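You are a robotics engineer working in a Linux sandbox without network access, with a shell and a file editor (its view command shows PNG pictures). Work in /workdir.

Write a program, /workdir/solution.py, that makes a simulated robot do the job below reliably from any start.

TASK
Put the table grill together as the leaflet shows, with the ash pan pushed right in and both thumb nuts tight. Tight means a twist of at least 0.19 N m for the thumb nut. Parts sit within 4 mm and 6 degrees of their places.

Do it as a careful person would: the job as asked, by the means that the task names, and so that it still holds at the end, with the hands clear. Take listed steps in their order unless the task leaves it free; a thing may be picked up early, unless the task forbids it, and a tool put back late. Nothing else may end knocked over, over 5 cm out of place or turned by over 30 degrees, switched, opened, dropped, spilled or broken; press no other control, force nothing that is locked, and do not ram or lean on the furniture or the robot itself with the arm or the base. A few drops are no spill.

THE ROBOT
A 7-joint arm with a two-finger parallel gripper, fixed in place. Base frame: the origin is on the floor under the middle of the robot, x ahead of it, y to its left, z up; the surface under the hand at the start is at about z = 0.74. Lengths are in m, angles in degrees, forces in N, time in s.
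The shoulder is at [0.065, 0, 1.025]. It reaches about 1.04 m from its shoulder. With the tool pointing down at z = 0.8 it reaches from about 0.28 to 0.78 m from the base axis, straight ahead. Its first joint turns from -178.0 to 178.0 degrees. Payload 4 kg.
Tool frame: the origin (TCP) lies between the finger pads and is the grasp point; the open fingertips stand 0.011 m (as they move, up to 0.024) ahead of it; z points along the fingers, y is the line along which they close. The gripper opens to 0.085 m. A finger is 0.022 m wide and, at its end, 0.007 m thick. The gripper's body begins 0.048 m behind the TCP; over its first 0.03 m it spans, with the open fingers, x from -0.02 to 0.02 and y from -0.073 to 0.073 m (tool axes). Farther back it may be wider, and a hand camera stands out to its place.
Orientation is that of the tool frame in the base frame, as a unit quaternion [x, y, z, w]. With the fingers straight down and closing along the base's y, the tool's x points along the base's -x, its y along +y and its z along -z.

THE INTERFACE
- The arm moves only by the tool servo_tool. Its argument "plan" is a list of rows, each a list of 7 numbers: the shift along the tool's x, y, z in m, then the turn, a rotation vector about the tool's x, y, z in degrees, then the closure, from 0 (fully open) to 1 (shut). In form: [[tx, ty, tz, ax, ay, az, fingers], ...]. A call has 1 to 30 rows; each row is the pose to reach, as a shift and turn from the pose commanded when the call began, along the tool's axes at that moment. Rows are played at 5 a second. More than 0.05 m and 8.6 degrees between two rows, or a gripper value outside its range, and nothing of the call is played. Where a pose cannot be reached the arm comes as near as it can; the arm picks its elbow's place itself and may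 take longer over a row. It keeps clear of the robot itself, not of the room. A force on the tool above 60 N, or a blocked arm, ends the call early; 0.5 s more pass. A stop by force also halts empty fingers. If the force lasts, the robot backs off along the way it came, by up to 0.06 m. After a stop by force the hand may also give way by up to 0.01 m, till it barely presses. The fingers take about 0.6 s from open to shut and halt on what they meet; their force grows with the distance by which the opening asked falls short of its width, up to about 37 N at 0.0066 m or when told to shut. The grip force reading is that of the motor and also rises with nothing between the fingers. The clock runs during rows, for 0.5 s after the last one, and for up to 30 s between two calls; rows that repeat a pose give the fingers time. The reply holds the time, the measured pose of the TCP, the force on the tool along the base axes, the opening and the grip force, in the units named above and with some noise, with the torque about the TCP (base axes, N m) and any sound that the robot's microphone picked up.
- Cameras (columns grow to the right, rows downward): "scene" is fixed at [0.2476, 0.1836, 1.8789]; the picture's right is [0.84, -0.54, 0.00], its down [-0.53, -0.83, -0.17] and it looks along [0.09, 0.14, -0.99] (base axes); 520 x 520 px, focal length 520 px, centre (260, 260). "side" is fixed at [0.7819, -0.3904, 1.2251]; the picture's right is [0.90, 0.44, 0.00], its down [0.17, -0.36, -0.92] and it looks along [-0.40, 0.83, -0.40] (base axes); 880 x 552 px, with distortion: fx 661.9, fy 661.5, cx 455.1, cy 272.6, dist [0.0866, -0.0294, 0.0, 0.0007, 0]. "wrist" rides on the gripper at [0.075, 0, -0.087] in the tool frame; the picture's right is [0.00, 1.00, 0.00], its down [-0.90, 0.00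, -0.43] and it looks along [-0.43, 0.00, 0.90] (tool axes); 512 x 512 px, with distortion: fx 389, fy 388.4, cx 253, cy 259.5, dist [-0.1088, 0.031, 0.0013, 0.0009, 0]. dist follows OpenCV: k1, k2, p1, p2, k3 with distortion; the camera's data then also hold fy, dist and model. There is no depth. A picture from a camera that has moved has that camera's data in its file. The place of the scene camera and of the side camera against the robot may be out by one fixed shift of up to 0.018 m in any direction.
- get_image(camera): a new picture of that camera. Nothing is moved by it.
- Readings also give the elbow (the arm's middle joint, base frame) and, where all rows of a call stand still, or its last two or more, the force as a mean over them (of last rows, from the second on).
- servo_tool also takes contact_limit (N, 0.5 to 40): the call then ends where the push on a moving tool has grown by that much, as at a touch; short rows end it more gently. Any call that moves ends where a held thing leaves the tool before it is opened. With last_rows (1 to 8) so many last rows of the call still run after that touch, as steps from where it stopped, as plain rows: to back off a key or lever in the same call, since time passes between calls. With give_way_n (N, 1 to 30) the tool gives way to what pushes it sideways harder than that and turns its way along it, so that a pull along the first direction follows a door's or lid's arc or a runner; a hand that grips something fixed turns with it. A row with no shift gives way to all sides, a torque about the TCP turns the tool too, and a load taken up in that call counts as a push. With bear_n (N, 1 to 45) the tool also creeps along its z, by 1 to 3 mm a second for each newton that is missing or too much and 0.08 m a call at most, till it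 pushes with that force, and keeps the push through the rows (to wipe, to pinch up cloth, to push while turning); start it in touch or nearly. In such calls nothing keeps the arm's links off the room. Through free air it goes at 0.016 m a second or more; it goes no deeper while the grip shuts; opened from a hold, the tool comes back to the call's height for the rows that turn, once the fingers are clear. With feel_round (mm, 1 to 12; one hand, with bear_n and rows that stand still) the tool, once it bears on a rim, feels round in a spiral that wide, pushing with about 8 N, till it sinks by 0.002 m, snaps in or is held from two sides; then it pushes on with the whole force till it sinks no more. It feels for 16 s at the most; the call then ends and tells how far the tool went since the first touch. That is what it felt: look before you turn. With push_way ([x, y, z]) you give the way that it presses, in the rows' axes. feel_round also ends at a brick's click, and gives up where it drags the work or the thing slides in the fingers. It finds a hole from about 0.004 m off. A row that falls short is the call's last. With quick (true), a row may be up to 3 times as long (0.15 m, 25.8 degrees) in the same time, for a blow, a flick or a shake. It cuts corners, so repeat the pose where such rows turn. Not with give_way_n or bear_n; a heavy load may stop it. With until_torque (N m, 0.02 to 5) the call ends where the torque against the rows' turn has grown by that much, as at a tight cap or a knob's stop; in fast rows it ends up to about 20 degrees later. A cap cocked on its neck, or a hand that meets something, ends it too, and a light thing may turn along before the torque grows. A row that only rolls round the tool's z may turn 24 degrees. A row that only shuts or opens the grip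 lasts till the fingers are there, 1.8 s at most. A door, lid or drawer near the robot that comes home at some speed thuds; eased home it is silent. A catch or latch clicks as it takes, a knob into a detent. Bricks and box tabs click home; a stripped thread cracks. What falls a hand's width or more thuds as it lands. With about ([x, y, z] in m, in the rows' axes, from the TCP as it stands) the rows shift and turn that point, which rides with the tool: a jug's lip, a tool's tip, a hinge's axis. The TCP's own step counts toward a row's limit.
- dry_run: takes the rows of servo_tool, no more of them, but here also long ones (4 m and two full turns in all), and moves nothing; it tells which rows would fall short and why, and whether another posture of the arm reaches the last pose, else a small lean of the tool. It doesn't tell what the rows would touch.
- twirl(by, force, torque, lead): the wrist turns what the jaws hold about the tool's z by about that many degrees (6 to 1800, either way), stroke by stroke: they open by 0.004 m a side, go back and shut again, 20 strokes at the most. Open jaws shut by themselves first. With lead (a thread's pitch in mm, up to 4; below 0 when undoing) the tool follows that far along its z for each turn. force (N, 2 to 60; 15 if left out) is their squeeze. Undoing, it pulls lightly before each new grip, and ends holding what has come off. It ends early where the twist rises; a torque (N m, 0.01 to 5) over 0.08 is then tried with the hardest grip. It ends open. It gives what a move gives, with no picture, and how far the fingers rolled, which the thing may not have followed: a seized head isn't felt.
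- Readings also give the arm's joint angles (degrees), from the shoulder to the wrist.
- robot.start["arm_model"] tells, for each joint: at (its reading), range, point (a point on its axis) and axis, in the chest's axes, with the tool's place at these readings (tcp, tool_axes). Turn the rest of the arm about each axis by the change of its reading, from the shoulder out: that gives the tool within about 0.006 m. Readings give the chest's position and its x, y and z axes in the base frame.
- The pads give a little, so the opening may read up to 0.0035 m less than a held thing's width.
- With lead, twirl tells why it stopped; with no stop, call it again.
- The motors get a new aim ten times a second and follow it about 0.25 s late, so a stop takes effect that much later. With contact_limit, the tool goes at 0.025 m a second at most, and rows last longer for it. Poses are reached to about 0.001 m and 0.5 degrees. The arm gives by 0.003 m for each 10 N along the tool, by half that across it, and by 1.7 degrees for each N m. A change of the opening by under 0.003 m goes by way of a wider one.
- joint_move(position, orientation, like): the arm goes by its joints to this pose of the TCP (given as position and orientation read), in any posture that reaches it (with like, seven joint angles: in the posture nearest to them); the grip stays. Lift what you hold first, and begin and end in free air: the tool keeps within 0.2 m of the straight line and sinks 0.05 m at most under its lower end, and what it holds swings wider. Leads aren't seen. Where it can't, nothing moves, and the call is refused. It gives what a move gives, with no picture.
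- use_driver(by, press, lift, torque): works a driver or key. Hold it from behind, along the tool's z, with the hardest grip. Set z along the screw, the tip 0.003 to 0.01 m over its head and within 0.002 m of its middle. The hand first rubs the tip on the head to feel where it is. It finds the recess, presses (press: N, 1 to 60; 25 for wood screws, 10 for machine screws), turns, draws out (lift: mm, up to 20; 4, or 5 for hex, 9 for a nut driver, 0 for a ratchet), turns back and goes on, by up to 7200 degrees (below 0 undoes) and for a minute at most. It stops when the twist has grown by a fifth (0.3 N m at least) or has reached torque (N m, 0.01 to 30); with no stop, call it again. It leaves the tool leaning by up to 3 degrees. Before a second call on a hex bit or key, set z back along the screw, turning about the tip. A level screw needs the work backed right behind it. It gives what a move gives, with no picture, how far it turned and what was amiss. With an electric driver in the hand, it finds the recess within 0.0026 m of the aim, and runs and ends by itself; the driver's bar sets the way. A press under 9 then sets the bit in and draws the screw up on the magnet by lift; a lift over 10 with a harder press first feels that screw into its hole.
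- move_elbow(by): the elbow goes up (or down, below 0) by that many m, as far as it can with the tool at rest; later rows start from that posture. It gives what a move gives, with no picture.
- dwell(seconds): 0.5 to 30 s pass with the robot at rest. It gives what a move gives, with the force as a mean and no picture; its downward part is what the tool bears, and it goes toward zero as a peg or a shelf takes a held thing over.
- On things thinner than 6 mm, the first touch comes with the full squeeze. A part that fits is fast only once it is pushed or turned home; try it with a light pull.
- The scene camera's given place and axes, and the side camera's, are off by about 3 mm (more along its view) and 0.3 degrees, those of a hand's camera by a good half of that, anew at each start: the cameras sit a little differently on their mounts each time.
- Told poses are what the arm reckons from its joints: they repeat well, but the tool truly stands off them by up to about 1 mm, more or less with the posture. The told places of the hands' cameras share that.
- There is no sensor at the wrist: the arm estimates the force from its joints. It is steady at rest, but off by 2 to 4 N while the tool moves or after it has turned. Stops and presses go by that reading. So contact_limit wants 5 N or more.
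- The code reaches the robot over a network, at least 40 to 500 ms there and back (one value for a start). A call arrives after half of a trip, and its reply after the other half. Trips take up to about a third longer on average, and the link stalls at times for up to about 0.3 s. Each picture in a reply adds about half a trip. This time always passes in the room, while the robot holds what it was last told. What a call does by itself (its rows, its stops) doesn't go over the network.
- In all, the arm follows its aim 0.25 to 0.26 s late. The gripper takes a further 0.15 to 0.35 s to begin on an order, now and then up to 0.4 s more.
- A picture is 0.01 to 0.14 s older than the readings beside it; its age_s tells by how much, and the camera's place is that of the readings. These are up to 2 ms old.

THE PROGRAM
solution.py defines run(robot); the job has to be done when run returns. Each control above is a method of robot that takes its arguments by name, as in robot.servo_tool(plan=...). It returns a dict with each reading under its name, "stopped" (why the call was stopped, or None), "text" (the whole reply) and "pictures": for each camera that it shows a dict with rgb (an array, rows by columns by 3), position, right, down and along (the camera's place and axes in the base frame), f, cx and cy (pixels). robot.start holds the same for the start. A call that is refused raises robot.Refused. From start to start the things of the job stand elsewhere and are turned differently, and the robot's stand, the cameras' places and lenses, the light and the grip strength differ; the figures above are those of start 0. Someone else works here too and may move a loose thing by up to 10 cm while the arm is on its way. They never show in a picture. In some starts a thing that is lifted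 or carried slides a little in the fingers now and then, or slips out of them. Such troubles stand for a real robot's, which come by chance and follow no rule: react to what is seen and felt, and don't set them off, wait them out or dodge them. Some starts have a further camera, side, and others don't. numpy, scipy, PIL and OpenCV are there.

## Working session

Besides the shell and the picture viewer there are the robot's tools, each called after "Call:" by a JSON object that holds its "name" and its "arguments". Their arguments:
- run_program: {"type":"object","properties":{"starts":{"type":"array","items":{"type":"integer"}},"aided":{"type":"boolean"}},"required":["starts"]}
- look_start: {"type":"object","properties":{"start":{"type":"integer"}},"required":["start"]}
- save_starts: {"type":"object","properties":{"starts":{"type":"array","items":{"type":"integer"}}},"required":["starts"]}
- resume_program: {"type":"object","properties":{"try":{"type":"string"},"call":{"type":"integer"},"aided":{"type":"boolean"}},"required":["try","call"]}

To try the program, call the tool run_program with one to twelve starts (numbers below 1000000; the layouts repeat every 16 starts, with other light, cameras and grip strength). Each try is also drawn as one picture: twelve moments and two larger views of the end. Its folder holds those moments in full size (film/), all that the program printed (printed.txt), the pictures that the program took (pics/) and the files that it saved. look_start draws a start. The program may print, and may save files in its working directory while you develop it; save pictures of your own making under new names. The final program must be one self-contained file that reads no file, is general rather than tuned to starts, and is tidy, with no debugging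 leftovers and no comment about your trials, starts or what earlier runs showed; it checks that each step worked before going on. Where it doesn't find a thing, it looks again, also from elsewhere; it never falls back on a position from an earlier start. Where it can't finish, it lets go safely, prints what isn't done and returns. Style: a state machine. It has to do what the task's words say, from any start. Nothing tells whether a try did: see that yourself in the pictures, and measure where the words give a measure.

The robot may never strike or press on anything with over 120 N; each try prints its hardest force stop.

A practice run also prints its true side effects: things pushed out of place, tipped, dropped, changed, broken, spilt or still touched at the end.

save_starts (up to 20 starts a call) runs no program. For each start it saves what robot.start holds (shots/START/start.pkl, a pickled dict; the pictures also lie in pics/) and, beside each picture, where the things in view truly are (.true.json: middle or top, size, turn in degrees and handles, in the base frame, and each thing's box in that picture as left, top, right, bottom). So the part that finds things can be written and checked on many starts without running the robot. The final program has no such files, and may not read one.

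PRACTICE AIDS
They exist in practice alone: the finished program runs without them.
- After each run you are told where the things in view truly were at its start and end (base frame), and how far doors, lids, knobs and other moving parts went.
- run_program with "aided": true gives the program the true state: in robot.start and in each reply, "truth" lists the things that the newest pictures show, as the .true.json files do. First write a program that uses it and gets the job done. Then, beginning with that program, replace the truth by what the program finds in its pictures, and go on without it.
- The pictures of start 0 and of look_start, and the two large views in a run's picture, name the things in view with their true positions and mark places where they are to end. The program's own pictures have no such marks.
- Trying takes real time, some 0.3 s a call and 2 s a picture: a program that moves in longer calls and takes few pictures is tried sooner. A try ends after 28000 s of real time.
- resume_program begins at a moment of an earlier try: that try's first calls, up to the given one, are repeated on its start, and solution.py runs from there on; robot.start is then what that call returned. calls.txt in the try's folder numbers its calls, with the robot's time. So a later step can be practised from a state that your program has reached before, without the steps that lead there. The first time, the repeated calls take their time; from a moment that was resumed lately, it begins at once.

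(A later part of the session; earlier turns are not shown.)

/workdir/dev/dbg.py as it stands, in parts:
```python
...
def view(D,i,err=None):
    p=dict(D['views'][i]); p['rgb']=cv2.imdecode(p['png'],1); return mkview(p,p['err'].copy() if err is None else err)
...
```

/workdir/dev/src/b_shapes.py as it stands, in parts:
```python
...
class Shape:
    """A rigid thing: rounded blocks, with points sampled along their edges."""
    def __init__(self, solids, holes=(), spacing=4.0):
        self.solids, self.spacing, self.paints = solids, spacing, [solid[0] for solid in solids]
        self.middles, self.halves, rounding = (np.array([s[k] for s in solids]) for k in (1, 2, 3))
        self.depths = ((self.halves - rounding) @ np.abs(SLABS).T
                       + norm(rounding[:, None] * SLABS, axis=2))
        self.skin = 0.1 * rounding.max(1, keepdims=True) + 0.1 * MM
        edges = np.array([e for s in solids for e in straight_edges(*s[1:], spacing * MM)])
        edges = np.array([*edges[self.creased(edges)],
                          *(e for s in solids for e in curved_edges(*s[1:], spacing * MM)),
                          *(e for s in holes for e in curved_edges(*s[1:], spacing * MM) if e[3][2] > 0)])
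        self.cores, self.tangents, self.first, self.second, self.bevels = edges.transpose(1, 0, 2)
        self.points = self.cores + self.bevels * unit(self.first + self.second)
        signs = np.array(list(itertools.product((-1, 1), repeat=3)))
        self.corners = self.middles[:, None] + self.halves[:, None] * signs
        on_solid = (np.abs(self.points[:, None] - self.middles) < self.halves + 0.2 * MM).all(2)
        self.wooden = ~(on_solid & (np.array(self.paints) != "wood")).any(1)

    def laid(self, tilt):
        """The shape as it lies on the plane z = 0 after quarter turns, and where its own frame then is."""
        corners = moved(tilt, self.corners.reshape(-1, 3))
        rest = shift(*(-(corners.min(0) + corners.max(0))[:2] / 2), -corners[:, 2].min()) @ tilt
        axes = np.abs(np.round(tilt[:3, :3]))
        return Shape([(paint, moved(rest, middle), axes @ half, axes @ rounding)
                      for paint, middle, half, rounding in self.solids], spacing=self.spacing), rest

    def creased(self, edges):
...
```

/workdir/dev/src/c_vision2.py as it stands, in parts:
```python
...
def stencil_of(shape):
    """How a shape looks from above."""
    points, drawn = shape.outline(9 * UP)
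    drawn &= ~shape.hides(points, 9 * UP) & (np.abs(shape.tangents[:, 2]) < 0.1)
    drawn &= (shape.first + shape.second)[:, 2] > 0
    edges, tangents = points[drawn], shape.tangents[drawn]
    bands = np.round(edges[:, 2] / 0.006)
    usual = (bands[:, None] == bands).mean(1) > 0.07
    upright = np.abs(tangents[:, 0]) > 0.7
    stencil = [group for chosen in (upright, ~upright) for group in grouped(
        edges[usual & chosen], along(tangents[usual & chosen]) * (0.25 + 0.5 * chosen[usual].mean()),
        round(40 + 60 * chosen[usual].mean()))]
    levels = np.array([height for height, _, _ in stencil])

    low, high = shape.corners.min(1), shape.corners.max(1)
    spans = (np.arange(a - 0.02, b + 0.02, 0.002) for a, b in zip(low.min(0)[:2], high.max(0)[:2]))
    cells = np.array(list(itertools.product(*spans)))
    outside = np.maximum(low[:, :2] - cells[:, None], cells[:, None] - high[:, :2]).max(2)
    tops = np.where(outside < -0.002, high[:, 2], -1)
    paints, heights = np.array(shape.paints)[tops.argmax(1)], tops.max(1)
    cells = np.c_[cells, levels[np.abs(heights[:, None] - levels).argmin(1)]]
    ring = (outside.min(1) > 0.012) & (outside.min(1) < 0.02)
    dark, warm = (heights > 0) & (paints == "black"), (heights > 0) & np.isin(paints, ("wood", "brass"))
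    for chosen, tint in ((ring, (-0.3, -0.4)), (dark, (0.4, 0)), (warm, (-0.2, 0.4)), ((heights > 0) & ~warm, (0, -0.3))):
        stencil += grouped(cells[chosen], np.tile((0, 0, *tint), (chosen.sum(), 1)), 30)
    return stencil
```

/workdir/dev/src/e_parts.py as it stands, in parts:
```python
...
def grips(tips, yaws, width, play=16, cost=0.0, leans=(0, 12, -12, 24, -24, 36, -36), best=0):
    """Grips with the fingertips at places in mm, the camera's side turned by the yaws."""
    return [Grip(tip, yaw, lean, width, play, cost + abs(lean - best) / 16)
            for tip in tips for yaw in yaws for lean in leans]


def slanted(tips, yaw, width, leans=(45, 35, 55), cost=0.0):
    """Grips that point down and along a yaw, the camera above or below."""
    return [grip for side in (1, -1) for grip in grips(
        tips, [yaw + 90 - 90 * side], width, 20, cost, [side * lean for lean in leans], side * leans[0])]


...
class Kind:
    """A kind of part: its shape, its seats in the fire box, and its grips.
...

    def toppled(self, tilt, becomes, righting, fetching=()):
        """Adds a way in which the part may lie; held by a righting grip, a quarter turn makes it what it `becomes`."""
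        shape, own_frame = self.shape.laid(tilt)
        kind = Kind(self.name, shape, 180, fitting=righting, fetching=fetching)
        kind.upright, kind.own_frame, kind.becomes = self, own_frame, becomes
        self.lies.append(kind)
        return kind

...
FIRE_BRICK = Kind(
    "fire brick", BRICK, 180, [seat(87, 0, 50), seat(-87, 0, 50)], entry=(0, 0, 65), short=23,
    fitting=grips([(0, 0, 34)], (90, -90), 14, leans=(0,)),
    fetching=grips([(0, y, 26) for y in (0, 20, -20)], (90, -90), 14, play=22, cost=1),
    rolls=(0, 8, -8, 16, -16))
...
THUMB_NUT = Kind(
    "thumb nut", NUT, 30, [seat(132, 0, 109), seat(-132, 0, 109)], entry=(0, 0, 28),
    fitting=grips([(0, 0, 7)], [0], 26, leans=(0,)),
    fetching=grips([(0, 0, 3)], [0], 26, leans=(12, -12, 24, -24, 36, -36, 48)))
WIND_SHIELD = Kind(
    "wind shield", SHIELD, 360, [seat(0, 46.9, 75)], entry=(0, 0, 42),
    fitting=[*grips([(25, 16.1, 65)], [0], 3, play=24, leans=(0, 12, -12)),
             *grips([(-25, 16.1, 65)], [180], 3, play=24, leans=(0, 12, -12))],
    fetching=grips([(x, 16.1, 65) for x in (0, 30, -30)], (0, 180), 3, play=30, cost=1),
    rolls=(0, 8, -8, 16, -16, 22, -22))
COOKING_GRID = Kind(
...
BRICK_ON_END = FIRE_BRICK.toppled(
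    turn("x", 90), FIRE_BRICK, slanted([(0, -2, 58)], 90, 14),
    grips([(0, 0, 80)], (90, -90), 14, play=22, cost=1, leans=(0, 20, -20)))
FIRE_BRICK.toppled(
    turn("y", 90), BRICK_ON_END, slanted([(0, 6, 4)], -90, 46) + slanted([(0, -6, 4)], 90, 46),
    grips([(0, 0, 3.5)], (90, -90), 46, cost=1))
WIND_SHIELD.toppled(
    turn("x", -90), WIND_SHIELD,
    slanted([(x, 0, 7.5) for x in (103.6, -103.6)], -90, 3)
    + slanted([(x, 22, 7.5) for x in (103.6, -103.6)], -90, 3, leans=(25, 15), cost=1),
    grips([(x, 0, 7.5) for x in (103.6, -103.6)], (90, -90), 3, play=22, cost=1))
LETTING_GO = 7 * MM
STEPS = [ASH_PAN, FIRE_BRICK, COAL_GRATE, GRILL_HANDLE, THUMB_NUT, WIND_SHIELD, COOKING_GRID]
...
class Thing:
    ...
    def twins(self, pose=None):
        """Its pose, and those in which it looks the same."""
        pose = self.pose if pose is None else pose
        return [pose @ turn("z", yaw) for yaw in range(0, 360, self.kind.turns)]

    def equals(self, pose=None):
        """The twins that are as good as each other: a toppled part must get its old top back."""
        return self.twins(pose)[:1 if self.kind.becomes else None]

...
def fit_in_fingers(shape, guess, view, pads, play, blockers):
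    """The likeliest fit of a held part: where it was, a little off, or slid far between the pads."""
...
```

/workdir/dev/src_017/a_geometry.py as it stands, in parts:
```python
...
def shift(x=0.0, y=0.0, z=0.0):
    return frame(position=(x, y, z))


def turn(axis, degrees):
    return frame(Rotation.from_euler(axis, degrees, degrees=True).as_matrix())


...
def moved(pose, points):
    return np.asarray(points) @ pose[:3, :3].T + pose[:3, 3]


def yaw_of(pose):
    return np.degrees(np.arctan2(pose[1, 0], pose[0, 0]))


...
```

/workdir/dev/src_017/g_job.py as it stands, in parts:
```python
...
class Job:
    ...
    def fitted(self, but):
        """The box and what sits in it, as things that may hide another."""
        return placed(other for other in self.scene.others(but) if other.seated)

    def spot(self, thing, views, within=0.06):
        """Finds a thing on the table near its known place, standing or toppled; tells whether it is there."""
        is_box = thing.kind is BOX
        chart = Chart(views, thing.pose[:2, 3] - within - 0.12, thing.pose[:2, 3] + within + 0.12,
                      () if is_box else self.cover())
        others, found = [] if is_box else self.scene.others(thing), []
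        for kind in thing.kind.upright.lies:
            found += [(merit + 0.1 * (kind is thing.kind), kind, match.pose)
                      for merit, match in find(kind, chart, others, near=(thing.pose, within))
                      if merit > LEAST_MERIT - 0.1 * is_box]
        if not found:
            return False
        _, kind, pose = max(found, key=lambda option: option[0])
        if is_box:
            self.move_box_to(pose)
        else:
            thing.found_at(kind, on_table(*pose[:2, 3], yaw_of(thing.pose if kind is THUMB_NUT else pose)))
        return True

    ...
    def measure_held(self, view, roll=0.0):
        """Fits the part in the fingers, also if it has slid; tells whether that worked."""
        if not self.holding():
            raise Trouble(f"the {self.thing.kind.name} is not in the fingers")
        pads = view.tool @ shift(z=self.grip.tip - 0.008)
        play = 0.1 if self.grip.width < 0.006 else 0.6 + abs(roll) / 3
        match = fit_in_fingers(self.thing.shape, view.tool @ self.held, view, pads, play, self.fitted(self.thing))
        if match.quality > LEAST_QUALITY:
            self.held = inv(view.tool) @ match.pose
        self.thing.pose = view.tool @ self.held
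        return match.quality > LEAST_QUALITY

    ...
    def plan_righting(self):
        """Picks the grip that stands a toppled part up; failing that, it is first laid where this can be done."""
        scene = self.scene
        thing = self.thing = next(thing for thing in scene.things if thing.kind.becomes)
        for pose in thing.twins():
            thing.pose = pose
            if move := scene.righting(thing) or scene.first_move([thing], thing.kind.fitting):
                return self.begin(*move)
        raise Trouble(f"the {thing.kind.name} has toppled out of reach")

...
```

```bash
cd /workdir/dev; python3 - <<'E'
def sub(f,a,b):
    s=open(f).read(); assert s.count(a)==1,(f,a,s.count(a)); open(f,'w').write(s.replace(a,b))
B='src/b_shapes.py'; P='src/e_parts.py'; G='src/g_job.py'; F='src/f_plan.py'
sub(B,'''        self.solids, self.spacing, self.paints = solids, spacing, [solid[0] for solid in solids]
''','''        self.solids, self.holes, self.spacing = solids, holes, spacing
        self.paints = np.array([solid[0] for solid in solids])
''')
sub(B,'(np.array(self.paints) != "wood")','(self.paints != "wood")')
sub('src/c_vision2.py','np.array(shape.paints)[tops.argmax(1)]','shape.paints[tops.argmax(1)]')
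sub(B,'''        return Shape([(paint, moved(rest, middle), axes @ half, axes @ rounding)
                      for paint, middle, half, rounding in self.solids], spacing=self.spacing), rest
''','''        solids, holes = ([(paint, moved(rest, middle), axes @ half, axes @ rounding)
                          for paint, middle, half, rounding in group] for group in (self.solids, self.holes))
        return Shape(solids, holes, self.spacing), rest
''')
sub(P,'''    def toppled(self, tilt, becomes, righting, fetching=()):
        """Adds a way in which the part may lie; held by a righting grip, a quarter turn makes it what it `becomes`."""
        shape, own_frame = self.shape.laid(tilt)
        kind = Kind(self.name, shape, 180, fitting=righting, fetching=fetching)
''','''    def toppled(self, tilt, turns, becomes, righting, fetching, rolls=(0,)):
        """Adds a way in which the part may lie; held by a righting grip, a quarter turn makes it what it `becomes`."""
        shape, own_frame = self.shape.laid(tilt)
        kind = Kind(self.name, shape, turns, fitting=righting, fetching=fetching, rolls=rolls)
''')
sub(P,'turn("x", 90), FIRE_BRICK, slanted','turn("x", 90), 180, FIRE_BRICK, slanted')
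sub(P,'turn("y", 90), BRICK_ON_END, slanted','turn("y", 90), 180, BRICK_ON_END, slanted')
sub(P,'turn("x", -90), WIND_SHIELD,','turn("x", -90), 180, WIND_SHIELD,')
sub(P,'''    grips([(x, 0, 7.5) for x in (103.6, -103.6)], (90, -90), 3, play=22, cost=1))
''','''    grips([(x, 0, 7.5) for x in (103.6, -103.6)], (90, -90), 3, play=22, cost=1), rolls=(0, 10, -10, 20, -20))
NUT_ON_EDGE = THUMB_NUT.toppled(
    turn("x", 90), 360, THUMB_NUT, slanted([(0, -2, 4.5)], 90, 26), grips([(0, -3, 6)], (90, -90), 26, cost=1))
THUMB_NUT.toppled(
    turn("x", 180), 30, NUT_ON_EDGE, slanted([(0, 3.5, 3.7)], 90, 26), grips([(0, 0, 3)], [0], 26, cost=1))
''')
sub(P,'''        return self.twins(pose)[:1 if self.kind.becomes else None]''','''        return self.twins(pose)[:1 if abs(self.kind.own_frame[2, 2]) < 0.5 else None]''')
sub(P,'''    fitting=[*grips([(25, 16.1, 65)], [0], 3, play=24, leans=(0, 12, -12)),
             *grips([(-25, 16.1, 65)], [180], 3, play=24, leans=(0, 12, -12))],
    fetching=grips([(x, 16.1, 65) for x in (0, 30, -30)], (0, 180), 3, play=30, cost=1),
''','''    nudges=[(0, 0, 0), (0, 0, 0), (0, -1.5, 0), (0, 1.5, 0), (2, -0.5, 0), (-2, -0.5, 0), (0, -3, 0)],
    fitting=[grip for side in (1, -1) for x, leans in ((25, (12, -12)), (42, (0,))) for grip in grips(
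        [(side * x, 16.1, 65)], [90 - 90 * side], 3, play=24, cost=x / 15 - 2.2, leans=leans)],
    fetching=grips([(x, 16.1, 65) for x in (0, 42, -42)], (0, 180), 3, play=30, cost=1),
''')
sub(G,'yaw_of(thing.pose if kind is THUMB_NUT else pose)','yaw_of(thing.pose if kind.turns < 90 else pose)')
sub(G,'for pose in thing.twins():\n            thing.pose = pose','for pose in thing.twins()[:2]:\n            thing.pose = pose')
sub(G,'''        pads = view.tool @ shift(z=self.grip.tip - 0.008)
        play = 0.1 if self.grip.width < 0.006 else 0.6 + abs(roll) / 3
        match = fit_in_fingers(self.thing.shape, view.tool @ self.held, view, pads, play, self.fitted(self.thing))
''','''        pads = shift(z=self.grip.tip - 0.008)
        centred = shift(y=-(self.held @ self.grip.pose @ pads)[1, 3]) @ self.held
        play = 0.1 if self.grip.width < 0.006 else 0.6 + abs(roll) / 3
        match = fit_in_fingers(self.thing.shape, view.tool @ centred, view, view.tool @ pads, play,
                               self.fitted(self.thing))
''')
E
grep -n "self.held" src/g_job.py | head -40
```

```text
17:        self.thing = self.grip = self.held = self.place = self.seat = None
94:        return self.held is not None and self.arm.width > max(MM, self.grip.width - 0.005)
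101:        centred = shift(y=-(self.held @ self.grip.pose @ pads)[1, 3]) @ self.held
106:            self.held = inv(view.tool) @ match.pose
107:        self.thing.pose = view.tool @ self.held
146:        carried = self.thing if self.held is not None else None
147:        legs = self.scene.route(self.arm.pose, self.arm.roll, goal, self.arm.width, carried, self.held)
167:        self.held = None
192:        return self.scene.box.pose @ shift(*(offset + nudge)) @ self.seat @ inv(self.held)
336:        self.held, self.origin, self.misses = inv(grip.pose), tool @ inv(grip.rolled(roll)), 0
349:            spot = scene.righting_spot(thing, self.held, self.grip.opening)
351:            spot = scene.best_spot(thing, self.held, self.grip.opening, self.wanted)
353:            thing.kind, self.held = kind.becomes, kind.righted(self.held)
356:        self.travel(raised(spot @ inv(self.held), 0.03))
358:            self.arm.go(raised(spot @ inv(self.held), 0.012))
359:        self.lower(spot @ inv(self.held), -UP, 0.0015)
367:        cost, self.seat = min(((scene.seating_cost(thing, place, self.held, self.grip.width + LETTING_GO), place)
410:        expected = goal @ self.held
427:        self.held, self.thing.pose, self.unchecked = None, self.scene.box.pose @ self.seat, True
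476:        self.held, self.unchecked = inv(tool) @ thing.pose, False
518:        if self.held is not None:
519:            self.thing.pose, self.held = arm.pose @ self.held, None
535:            self.arm.feel(raised(self.arm.pose, TABLE - (self.arm.pose @ self.held)[2, 3] - 0.002), 6.0, 0.004)
```

```bash
cd /workdir/dev; ls; wc -l src/*.py; cat build.py
```

```text
build.py
cam.py
dbg.py
err0.pkl
explib.py
fitbox.py
fitparts.py
lib.py
log0.pkl
log1.pkl
logs.py
meas.py
mkheld.py
mont.py
pfit.py
slides.py
src
src_012
src_014
src_017
t.py
t1.py
t10.py
t11.py
t12.py
t13.py
t14.py
t15.py
t2.py
t3.py
t4.py
t5.py
t6.py
t7.py
t8.py
t9.py
tl.sh
tr.sh
trace.txt
tune.py
vbox.pkl
vbox2.pkl
x_debug.py
x_exp.py
x_survey.py
z.py
   90 src/a_geometry.py
  160 src/b_shapes.py
  212 src/c_vision.py
  134 src/c_vision2.py
  170 src/d_arm.py
  268 src/e_parts.py
  315 src/f_plan.py
  540 src/g_job.py
 1889 total
import sys,glob
parts=[open(f).read().strip('\n') for f in sorted(glob.glob('/workdir/dev/src/*.py'))]+[open(f).read() for f in sys.argv[1:]]
open('/workdir/solution.py','w').write('\n\n\n'.join(parts)+'\n')
```

```bash
cd /workdir/dev; cat src/a_geometry.py src/b_shapes.py
```

```text
"""Puts the table grill together in the leaflet's order.

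Every part is found by matching its shape to pictures of the hand camera, is
measured again in the fingers, set in place under a force guard and looked at
afterwards. Lengths are in metres, except in the part drawings (millimetres).
"""
import copy
import functools
import itertools

import cv2
import numpy as np
from scipy.spatial.transform import Rotation

MM = 0.001
TABLE = 0.74
inv = np.linalg.inv
norm = np.linalg.norm


class Trouble(Exception):
    """A step did not go as planned."""


# ---------------------------------------------------------------- poses (4 x 4)

def frame(rotation=np.eye(3), position=(0, 0, 0)):
    pose = np.eye(4)
    pose[:3, :3], pose[:3, 3] = rotation, position
    return pose


def shift(x=0.0, y=0.0, z=0.0):
    return frame(position=(x, y, z))


def turn(axis, degrees):
    return frame(Rotation.from_euler(axis, degrees, degrees=True).as_matrix())


def twist(step):
    """The pose for a shift and a rotation vector (radians)."""
    return frame(Rotation.from_rotvec(step[3:]).as_matrix(), step[:3])


def untwist(pose):
    return np.r_[pose[:3, 3], Rotation.from_matrix(pose[:3, :3]).as_rotvec()]


def on_table(x, y, yaw):
    return shift(x, y, TABLE) @ turn("z", yaw)


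def pointing_down(yaw=0.0):
    """The tool straight down, its x (the camera's side) turned by yaw."""
    return turn("z", yaw) @ turn("x", 180)


def raised(pose, height):
    return shift(z=height) @ pose


def moved(pose, points):
    return np.asarray(points) @ pose[:3, :3].T + pose[:3, 3]


def yaw_of(pose):
    return np.degrees(np.arctan2(pose[1, 0], pose[0, 0]))


def wrap(degrees):
    return (degrees + 180) % 360 - 180


def unit(vectors):
    return vectors / np.maximum(norm(vectors, axis=-1, keepdims=True), 1e-12)


def heading(degrees):
    return np.array([np.cos(np.radians(degrees)), np.sin(np.radians(degrees)), 0.0])


def apart(first, second):
    """The distance and the angle (degrees) between two poses."""
    step = untwist(inv(first) @ second)
    return norm(step[:3]), np.degrees(norm(step[3:]))


def between(first, second, share):
    return first @ twist(share * untwist(inv(first) @ second))
# ----------------------------------------------------------------------- shapes

SLABS = unit(np.array([[1, 0, 0], [0, 1, 0], [0, 0, 1], [1, 1, 0], [1, -1, 0],
                       [1, 0, 1], [1, 0, -1], [0, 1, 1], [0, 1, -1]], float))


def block(paint, x, y, z, rounding=(0, 0, 0)):
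    """A solid from its spans in mm; a single number spans to both sides of zero."""
    spans = np.array([sorted(span) if np.ndim(span) else (-span, span) for span in (x, y, z)]) * MM
    return paint, spans.mean(1), np.diff(spans)[:, 0] / 2, np.array(rounding) * MM


def post(paint, x, y, r, z):
    return block(paint, (x - r, x + r), (y - r, y + r), z, (r, r, 0))


def both(draw):
    """A drawing and its mirror image."""
    return [solid for sign in (1, -1) for solid in draw(lambda *span: tuple(sign * np.array(span)))]


def straight_edges(middle, half, rounding, spacing):
    for k, (i, j) in enumerate(((1, 2), (0, 2), (0, 1))):
        length = half[k] - rounding[k]
        if length < 1.2 * MM:
            continue
        count = max(1, round(2 * length / spacing))
        places = ((np.arange(count) + 0.5) / count * 2 - 1) * length
        axes, bevel = np.eye(3), min(rounding[i], rounding[j])
        for a, b, place in itertools.product((axes[i], -axes[i]), (axes[j], -axes[j]), places):
            yield middle + (a + b) * (half - bevel) + axes[k] * place, axes[k], a, b, [bevel] * 3


def curved_edges(middle, half, rounding, spacing):
    if np.count_nonzero(rounding) != 2 or rounding.max() < 2.2 * MM:
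        return
    axis = np.eye(3)[rounding.argmin()]
    count = 4 * max(3, round(2 * rounding.max() / spacing))
    for angle, end in itertools.product((np.arange(count) + 0.5) * 2 * np.pi / count, (axis, -axis)):
        out = np.cos(angle) * np.roll(axis, 1) + np.sin(angle) * np.roll(axis, 2)
        point = middle + end * half + np.sign(out) * (half - rounding) + out * rounding
        yield point, np.cross(axis, out), out, end, [0] * 3


class Shape:
    """A rigid thing: rounded blocks, with points sampled along their edges."""

    def __init__(self, solids, holes=(), spacing=4.0):
        self.solids, self.holes, self.spacing = solids, holes, spacing
        self.paints = np.array([solid[0] for solid in solids])
        self.middles, self.halves, rounding = (np.array([s[k] for s in solids]) for k in (1, 2, 3))
        self.depths = ((self.halves - rounding) @ np.abs(SLABS).T
                       + norm(rounding[:, None] * SLABS, axis=2))
        self.skin = 0.1 * rounding.max(1, keepdims=True) + 0.1 * MM
        edges = np.array([e for s in solids for e in straight_edges(*s[1:], spacing * MM)])
        edges = np.array([*edges[self.creased(edges)],
                          *(e for s in solids for e in curved_edges(*s[1:], spacing * MM)),
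                          *(e for s in holes for e in curved_edges(*s[1:], spacing * MM) if e[3][2] > 0)])
        self.cores, self.tangents, self.first, self.second, self.bevels = edges.transpose(1, 0, 2)
        self.points = self.cores + self.bevels * unit(self.first + self.second)
        signs = np.array(list(itertools.product((-1, 1), repeat=3)))
        self.corners = self.middles[:, None] + self.halves[:, None] * signs
        on_solid = (np.abs(self.points[:, None] - self.middles) < self.halves + 0.2 * MM).all(2)
        self.wooden = ~(on_solid & (self.paints != "wood")).any(1)

    def laid(self, tilt):
        """The shape as it lies on the plane z = 0 after quarter turns, and where its own frame then is."""
        corners = moved(tilt, self.corners.reshape(-1, 3))
        rest = shift(*(-(corners.min(0) + corners.max(0))[:2] / 2), -corners[:, 2].min()) @ tilt
        axes = np.abs(np.round(tilt[:3, :3]))
        solids, holes = ([(paint, moved(rest, middle), axes @ half, axes @ rounding)
                          for paint, middle, half, rounding in group] for group in (self.solids, self.holes))
        return Shape(solids, holes, self.spacing), rest

    def creased(self, edges):
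        """Which edge points are edges of the whole, not flush joints."""
        cores, _, first, second, bevels = edges.transpose(1, 0, 2)
        filled = 0
        for a, b in itertools.product((-0.1 * MM, 0.1 * MM), repeat=2):
            probes = cores + (bevels + a) * first + (bevels + b) * second
            filled = filled + (np.abs(probes[:, None] - self.middles) < self.halves).all(2).any(1)
        return filled % 2 == 1

    def outline(self, eye):
        """The edge points as seen from the eye, and which of them make a line."""
        across = unit(np.cross(self.tangents, eye - self.cores))
        across *= np.sign((across * (self.first + self.second)).sum(1, keepdims=True))
        rim = ((across * self.first).sum(1) > 0) & ((across * self.second).sum(1) >= 0)
        points = np.where(rim[:, None], self.cores + self.bevels * across, self.points)
        return points, rim | (self.bevels[:, 0] < 1.6 * MM)

    def hides(self, points, eye):
        """Which points lie behind the shape, seen from the eye."""
        pace = (eye - points) @ SLABS.T
        pace = np.where(np.abs(pace) < 1e-9, 1e-9, pace)[:, None]
        centre = (self.middles @ SLABS.T - (points @ SLABS.T)[:, None]) / pace
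        spread = (self.depths - self.skin) / np.abs(pace)
        return (np.maximum((centre - spread).max(2), 0.002) < (centre + spread).min(2)).any(1)

    def distance(self, points):
        """About how far points are from the shape; below zero inside it."""
        offsets = (points @ SLABS.T)[:, None] - self.middles @ SLABS.T
        return (np.abs(offsets) - self.depths).max(2).min(1)


FIRE_BOX = Shape([
    block("black", 100, 60, (18, 22)), block("black", 100, (55, 60), (18, 105)),
    block("black", 100, (-60, -55), (48, 105)), block("black", 75, (66, 69), (72, 95)),
    block("black", 75, (60, 69), (72, 75)),
    *both(lambda x: [
        block("black", x(95, 100), 60, (18, 105)), block("black", x(66, 100), 60, (18, 48)),
        block("black", x(66, 95), 55, (18, 50)), block("black", x(76, 79), (48, 55), (50, 78)),
        block("black", x(76, 79), (-55, -48), (50, 78)), block("black", x(100, 109), (28, 60), (71, 75)),
        block("black", x(100, 168), 18, (100, 105)), post("steel", *x(132), 0, 3, (105, 122)),
        post("steel", *x(110), 0, 2.5, (105, 113)),
        post("black", *x(82), 44, 9, (0, 18)), post("black", *x(82), -44, 9, (0, 18))])], spacing=6)
PAN = Shape([
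    block("steel", 63, (-43, 68.5), (0, 4), (2, 2, 2)), block("steel", 59, (67, 70), (2.5, 20), (1, 1, 1)),
    *both(lambda x: [block("steel", x(61.5, 64.3), (-38, 65), (2.5, 20), (1, 1, 1))]),
    block("steel", 74, (-45.3, -42), (0, 28), (1, 1, 1)),
    block("wood", 14, (-70, -45.3), (3, 23), (2.5, 2.5, 2.5))])
BRICK = Shape([block("wood", 7, 53, (2.3, 43.7)), block("wood", 4.7, 53, (0, 46))])
GRATE = Shape([
    *both(lambda s: [block("black", 74, s(44.5, 53), (0, 8)), block("black", s(65.5, 74), 53, (0, 8))]),
    *(block("black", (x - 4.3, x + 4.3), 53, (0, 8)) for x in 17.4 * np.arange(-3, 4)),
    block("black", 4, 20, (8, 26))], spacing=6)
HANDLE = Shape([
    block("steel", (-43, 22), 14, (0, 4)), block("steel", (21.5, 43), 35, (0, 4)),
    block("wood", (21.5, 43), 35, (4, 24), (3, 3, 3))],
    holes=[post(None, -35, 0, 3.8, (0, 4)), post(None, -13, 0, 3.8, (0, 4))], spacing=3)
NUT = Shape([post("brass", 0, 0, 13, (6, 16)), post("brass", 0, 0, 6, (0, 6))],
            holes=[post(None, 0, 0, 3, (0, 16))], spacing=2)
SHIELD = Shape([
    block("steel", 105, (14.7, 17.5), (0, 95)),
    *both(lambda x: [block("steel", x(102.3, 105), 17.5, (0, 95))])])
GRID = Shape([
    *both(lambda y: [block("steel", 90.5, y(48, 53), (0, 5), (0, 2.5, 2.5)),
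                     block("steel", 20, y(34.2, 38.2), (4.5, 27.3), (1.5, 1.5, 1.5))]),
    *(block("steel", (x - 1.7, x + 1.7), 49, (1, 4.4), (1.7, 0, 1.7))
      for x in 12.7 * np.arange(-7, 8))], spacing=6)


def fingertip(width):
    """How far the fingertips stand ahead of the TCP at an opening."""
    return np.sqrt(0.0575 ** 2 - (0.037 - (0.0853 - width) / 2) ** 2) - 0.033


@functools.lru_cache(maxsize=None)
def hand_shape(opening, with_body=True):
    """The gripper at an opening in whole millimetres, in the tool's frame."""
    inner, tip = opening / 2, fingertip(opening * MM) / MM
    fingers = both(lambda y: [
        block("black", 11, y(inner, inner + 7.5), (tip - 38, tip)),
        block("black", 11, y(inner + 7, inner + 12), (tip - 38, tip - 10)),
        block("black", 14, y(inner + 7, inner + 19), (tip - 56, tip - 24)),
        block("black", 20, y(max(inner - 6, min(inner, 14)), inner + 31), (tip - 66, tip - 40))])
    body = [block("black", 20, 66, (-95, -56)), block("black", 46, 46, (-330, -75), (46, 46, 0)),
            block("black", (-70, -35), 25, (-135, -90)), block("black", (35, 95), 24, (-130, -78)),
            block("black", (35, 88), 48, (-178, -140))]
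    return Shape(fingers + body * with_body, spacing=9)
```

```bash
cd /workdir/dev; cat src/e_parts.py
```

```text
# -------------------------------------------------------------------- the parts

class Grip:
    """A way to hold a part: the tool's pose in the part's frame, and how good it is."""

    def __init__(self, tip, yaw, lean, width, play, cost):
        self.width, self.opening = width * MM, min(width + play, 85) * MM
        self.tip = fingertip(self.width)
        lift = 0.008 * abs(np.sin(np.radians(lean)))
        self.pose = (shift(*np.array(tip) * MM) @ shift(z=lift) @ pointing_down(yaw)
                     @ turn("y", lean) @ shift(z=-self.tip))
        self.lean, self.cost = lean, cost

    def rolled(self, degrees):
        """The tool's pose, rolled about the fingertips; the part follows as they shut."""
        return self.pose @ shift(z=self.tip) @ turn("x", degrees) @ shift(z=-self.tip)


def grips(tips, yaws, width, play=16, cost=0.0, leans=(0, 12, -12, 24, -24, 36, -36), best=0):
    """Grips with the fingertips at places in mm, the camera's side turned by the yaws."""
    return [Grip(tip, yaw, lean, width, play, cost + abs(lean - best) / 16)
            for tip in tips for yaw in yaws for lean in leans]


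def slanted(tips, yaw, width, leans=(45, 35, 55), cost=0.0):
    """Grips that point down and along a yaw, the camera above or below."""
    return [grip for side in (1, -1) for grip in grips(
        tips, [yaw + 90 - 90 * side], width, 20, cost, [side * lean for lean in leans], side * leans[0])]


def seat(x, y, z, yaw=0):
    return shift(x * MM, y * MM, z * MM) @ turn("z", yaw)


class Kind:
    """A kind of part: its shape, its seats in the fire box, and its grips.

    `turns` is the turn after which it looks the same, `entry` the way (in the
    box's frame) from its seat to where it is lined up, `short` how far above its
    seat the fingers must let go, `rests` how it may then lie in the seat, and
    `nudges` the shifts in mm with which it is tried after each miss.
    """

    def __init__(self, name, shape, turns, seats=(), entry=(0, 0, 0), short=1, fitting=(), fetching=(), rolls=(0,),
                 rests=(np.eye(4),), nudges=((0, 0, 0), (0, 0, 0), (1, 0, 0), (-1, 0, 0), (0, 1, 0), (0, -1, 0))):
        self.name, self.shape, self.turns, self.seats = name, shape, turns, seats
        self.entry, self.short = np.array(entry) * MM, short * MM
        self.fitting, self.grips, self.rolls = list(fitting), [*fitting, *fetching], rolls
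        self.rests, self.nudges = rests, nudges
        self.upright, self.lies, self.own_frame, self.becomes = self, [self], np.eye(4), None

    def toppled(self, tilt, turns, becomes, righting, fetching, rolls=(0,)):
        """Adds a way in which the part may lie; held by a righting grip, a quarter turn makes it what it `becomes`."""
        shape, own_frame = self.shape.laid(tilt)
        kind = Kind(self.name, shape, turns, fitting=righting, fetching=fetching, rolls=rolls)
        kind.upright, kind.own_frame, kind.becomes = self, own_frame, becomes
        self.lies.append(kind)
        return kind

    def righted(self, held):
        """The pose in the tool's frame of a toppled part, counted as it will stand after the quarter turn."""
        poses = [held @ self.own_frame @ turn("z", yaw) @ inv(self.becomes.own_frame)
                 for yaw in range(0, 360, self.upright.turns)]
        return min(poses, key=lambda pose: pose[2, 2])


BOX = Kind("fire box", FIRE_BOX, 360, fetching=[
    *grips([(0, -57.5, 74)], (0, 180), 5, play=24, leans=(0,)),
    *grips([(0, 62, 74)], (0, 180), 14, play=22, leans=(0,), cost=0.3)])
ASH_PAN = Kind(
    "ash pan", PAN, 360, [seat(0, -18, 22)], entry=(0, -124, 3),
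    nudges=[(0, 0, 0), (0, 0, 0), (0, 0, 2.5), (0, 0, -2.5), (2, 0, 0), (-2, 0, 0)],
    fitting=[*grips([(0, -58.5, 3.5)], [-90], 28, leans=(-12, -18, -24), best=-24),
             *grips([(0, -58.5, 3.5)], [90], 28, leans=(14, 24, 34), best=24, cost=0.6)],
    fetching=[*grips([(0, -61, 4)], (90, -90), 28, leans=(0,), cost=1),
              *grips([(0, 68.5, 4)], (0, 180), 3, play=22, cost=2.5, leans=(0, 20, -20)),
              *grips([(63, 0, 4), (-63, 0, 4)], (90, -90), 3, play=22, cost=2.5, leans=(0, 20, -20))])
FIRE_BRICK = Kind(
    "fire brick", BRICK, 180, [seat(87, 0, 50), seat(-87, 0, 50)], entry=(0, 0, 65), short=23,
    fitting=grips([(0, 0, 34)], (90, -90), 14, leans=(0,)),
    fetching=grips([(0, y, 26) for y in (0, 20, -20)], (90, -90), 14, play=22, cost=1),
    rolls=(0, 8, -8, 16, -16))
COAL_GRATE = Kind(
    "coal grate", GRATE, 180, [seat(0, 0, 50)], entry=(0, 0, 66),
    fitting=grips([(0, 0, 10)], (90, -90), 8, leans=(0, 12, -12)),
    fetching=[*grips([(0, 0, 10)], (90, -90), 8, leans=(24, -24, 36, -36)),
              *grips([(0, 0, 10)], (0, 180), 40, cost=1)])
GRILL_HANDLE = Kind(
    "handle", HANDLE, 360, [seat(145, 0, 105), seat(-145, 0, 105, 180)], entry=(0, 0, 27),
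    rests=[shift(0.023) @ turn("y", tip) @ shift(-0.023) for tip in (0, 6.5, 12.5)],
    fitting=[*grips([(32, 0, 5.5)], [180], 70, leans=(0, 12, -12)),
             *grips([(32.2, 0, 6.5)], (90, -90), 21.5, cost=1.2, leans=(0, 12, -12))],
    fetching=[*grips([(32, 0, 5.5)], (0, 180), 70, cost=1), *grips([(32.2, 0, 6.5)], (90, -90), 21.5, cost=1)])
THUMB_NUT = Kind(
    "thumb nut", NUT, 30, [seat(132, 0, 109), seat(-132, 0, 109)], entry=(0, 0, 28),
    fitting=grips([(0, 0, 7)], [0], 26, leans=(0,)),
    fetching=grips([(0, 0, 3)], [0], 26, leans=(12, -12, 24, -24, 36, -36, 48)))
WIND_SHIELD = Kind(
    "wind shield", SHIELD, 360, [seat(0, 46.9, 75)], entry=(0, 0, 42),
    nudges=[(0, 0, 0), (0, 0, 0), (0, -1.5, 0), (0, 1.5, 0), (2, -0.5, 0), (-2, -0.5, 0), (0, -3, 0)],
    fitting=[grip for side in (1, -1) for x, leans in ((25, (12, -12)), (42, (0,))) for grip in grips(
        [(side * x, 16.1, 65)], [90 - 90 * side], 3, play=24, cost=x / 15 - 2.2, leans=leans)],
    fetching=grips([(x, 16.1, 65) for x in (0, 42, -42)], (0, 180), 3, play=30, cost=1),
    rolls=(0, 8, -8, 16, -16, 22, -22))
COOKING_GRID = Kind(
    "cooking grid", GRID, 180, [seat(0, 0, 96)], entry=(0, 0, 22),
    fitting=[*grips([(0, -36.2, 8)], (0, 180), 4, leans=(0, 12, -12)),
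             *grips([(0, -36.2, 8)], (90, -90), 40, cost=0.8, leans=(0, 12, -12))],
    fetching=grips([(0, -36.2, 8)], (90, -90), 40, cost=1))
BRICK_ON_END = FIRE_BRICK.toppled(
    turn("x", 90), 180, FIRE_BRICK, slanted([(0, -2, 58)], 90, 14),
    grips([(0, 0, 80)], (90, -90), 14, play=22, cost=1, leans=(0, 20, -20)))
FIRE_BRICK.toppled(
    turn("y", 90), 180, BRICK_ON_END, slanted([(0, 6, 4)], -90, 46) + slanted([(0, -6, 4)], 90, 46),
    grips([(0, 0, 3.5)], (90, -90), 46, cost=1))
WIND_SHIELD.toppled(
    turn("x", -90), 180, WIND_SHIELD,
    slanted([(x, 0, 7.5) for x in (103.6, -103.6)], -90, 3)
    + slanted([(x, 22, 7.5) for x in (103.6, -103.6)], -90, 3, leans=(25, 15), cost=1),
    grips([(x, 0, 7.5) for x in (103.6, -103.6)], (90, -90), 3, play=22, cost=1), rolls=(0, 10, -10, 20, -20))
NUT_ON_EDGE = THUMB_NUT.toppled(
    turn("x", 90), 360, THUMB_NUT, slanted([(0, -2, 4.5)], 90, 26), grips([(0, -3, 6)], (90, -90), 26, cost=1))
THUMB_NUT.toppled(
    turn("x", 180), 30, NUT_ON_EDGE, slanted([(0, 3.5, 3.7)], 90, 26), grips([(0, 0, 3)], [0], 26, cost=1))
LETTING_GO = 7 * MM
STEPS = [ASH_PAN, FIRE_BRICK, COAL_GRATE, GRILL_HANDLE, THUMB_NUT, WIND_SHIELD, COOKING_GRID]

LEAFLET = Kind("leaflet", Shape([block("paper", 210, (0, 300), (-3, 0))], spacing=12), 360)
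LEAFLET_LEAN = turn("x", 62)


def leaflet_stencil():
    """The lower rows of the leaflet: ruled lines, dark drawings and blank paper."""
    def row(height, spans, weight):
        points = [(u * MM, height * MM, 0) for span in spans for u in np.arange(*span, 8)]
        return grouped(moved(LEAFLET_LEAN, points), np.tile(weight, (len(points), 1)), 40)

    level, upright = (-0.3, 0, 0, 0), (0.3, 0, 0, 0)
    return [*row(8, [(-200, 200)], level), *row(97, [(-200, 200)], level),
            *row(48, [(-130, -68), (60, 145)], (0, 0, 0.5, 0)),
            *row(48, [(-200, -150), (-45, 10), (190, 205)], (0, 0, -0.5, -0.2)),
            *row(48, [(65, 140)], upright), *row(48, [(23, 24), (178, 179), (-58, -57)], (0, 0, 0, 0.3))]


class Thing:
    """One thing on the table; `seated` once it is in its place in the box; `burden` is the price of moving it."""

    def __init__(self, kind, pose):
        self.kind, self.pose = kind, pose
        self.seated, self.burden = False, 3.0

    @property
    def shape(self):
        return self.kind.shape

    def twins(self, pose=None):
        """Its pose, and those in which it looks the same."""
        pose = self.pose if pose is None else pose
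        return [pose @ turn("z", yaw) for yaw in range(0, 360, self.kind.turns)]

    def equals(self, pose=None):
        """The twins that are as good as each other: a toppled part must get its old top back."""
        return self.twins(pose)[:1 if abs(self.kind.own_frame[2, 2]) < 0.5 else None]

    def found_at(self, kind, pose):
        """Takes the likeliest twin of a pose: the least turned, and a newly fallen top away from the old place."""
        def unlikeliness(twin):
            if kind is self.kind:
                return apart(twin, self.pose)[1]
            own = twin @ kind.own_frame
            turned = min(apart(own, old)[1] for old in Thing(kind.upright, self.pose @ self.kind.own_frame).twins())
            return turned - 20 * np.sign(own[:2, 2] @ (twin - self.pose)[:2, 3])

        self.pose, self.kind = min(Thing(kind, pose).twins(), key=unlikeliness), kind

    def footprint(self, pose=None, below=0.099):
        """Points round the outline, seen from above, of what lies below a height."""
        corners = moved(self.pose if pose is None else pose, self.shape.corners.reshape(-1, 3))
        return outline_of(corners[corners[:, 2] < corners[:, 2].min() + below, :2])


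def outline_of(points):
    hull = cv2.convexHull(points.astype(np.float32))[:, 0]
    return np.vstack([np.linspace(a, b, int(norm(b - a) / 0.02) + 1, endpoint=False)
                      for a, b in zip(hull, np.roll(hull, -1, 0))])


def depth_inside(outline, points):
    """How far points lie inside a convex outline; below zero outside it."""
    sides = unit(np.roll(outline, -1, 0) - outline)
    inward = sides[:, ::-1] * [-1, 1]
    return (points @ inward.T - (inward * outline).sum(1)).min(-1)


def placed(things):
    return [(thing.shape, thing.pose) for thing in things]


def gap(first, first_pose, second, second_pose, far=0.03):
    """About how far apart two shapes are, up to `far`; below zero if they overlap."""
    nearest = far
    for shape, other, relative in ((first, second, inv(first_pose) @ second_pose),
                                   (second, first, inv(second_pose) @ first_pose)):
        points = moved(relative, other.points)
        corners = shape.corners.reshape(-1, 3)
        points = points[((points > corners.min(0) - far) & (points < corners.max(0) + far)).all(1)]
        if len(points):
            nearest = min(nearest, shape.distance(points).min())
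    return nearest


LEAST_MERIT = 0.68
LEAST_QUALITY = 0.3


def fit_in_fingers(shape, guess, view, pads, play, blockers):
    """The likeliest fit of a held part: where it was, a little off, or slid far between the pads."""
    def fit(unsure, pitch=0, side=0, sunk=0):
        sinking = unit(pads[2, :3] * [-1, 0, -1]) * sunk * MM
        start = pads @ shift(*sinking) @ turn("y", pitch) @ shift(y=side * MM) @ inv(pads) @ guess
        return Match(shape, start, [view], unsure, pads, blockers)

    def likelihood(match):
        distance, angle = apart(pads, match.pose @ inv(guess) @ pads)
        change = 8 * distance + 0.006 * angle
        return match.quality * np.sqrt(min(1, match.count / max(matches[0].count, 1))) - change - min(3 * change, 0.07)

    steady = spread(0.4, 0.3, 0.4, min(play, 0.3), 0.5, min(play, 0.3))
    matches = [fit(steady), fit(spread(2.2, 0.3, 2.2, play, 3, min(play, 0.6)))]
    if max(match.quality for match in matches) < 0.65:
        matches += [fit(steady, side=side) for side in (-0.6, 0.6) if play > 0.3]
        matches += [fit(steady * [1.5, 1, 2.5, 1, 3, 1], sunk=sunk) for sunk in (2.5, 5, 7.5, 10)]
    if max(match.quality for match in matches) < 0.5:
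        matches += [fit(spread(5, 0.3, 5, play, 3, 0.2), pitch) for pitch in (-24, -12, 0, 12, 24)]
    return max(matches, key=likelihood)


def find(kind, chart, others, count=1, near=None):
    """Fits of a kind of part to a chart, clear of other things, as (merit, match), best first.

    `near` is a pose that it is thought to have, and how far from it to look.
    """
    taken = [other.footprint(below=1 if other.kind is LEAFLET else 0.099)
             for other in others if other.kind is BOX or not other.seated]
    allowed = np.all([chart.off_floor, *(depth_inside(outline, chart.cells) < 0 for outline in taken)], axis=0)
    if near:
        allowed = allowed & (norm(chart.cells - near[0][:2, 3], axis=2) < near[1])
    candidates = chart.search(stencil_of(kind.shape), count + 5, kind.turns, allowed)
    if near:
        candidates.append((0.4, on_table(*near[0][:2, 3], yaw_of(near[0]))))
    found = []
    for score, guess in candidates:
        outline = Thing(kind, guess).footprint()
        if score < 0.25 or any(depth_inside(other, outline).max() > 0.006 for other in taken):
            continue
        shown = [view.sees(guess, kind.shape.points, placed(others)).mean() for view in chart.views]
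        order = np.argsort([-share / norm(view.camera[:3, 3] - guess[:3, 3]) ** 2
                            for share, view in zip(shown, chart.views)])
        match = Match(kind.shape, guess, [chart.views[k] for k in order[:3]], spread(4, 4, 0, 0, 0, 3),
                      blockers=placed(others))
        found.append(((match.quality + 0.5 * score) * min(1, 0.5 + max(shown)), match))
    kept = []
    for merit, match in sorted(found, key=lambda entry: -entry[0]):
        outline = Thing(kind, match.pose).footprint()
        if all(depth_inside(Thing(kind, other.pose).footprint(), np.vstack([outline, outline.mean(0)])).max() < 0.003
               for _, other in kept):
            kept.append((merit, match))
    return kept
```

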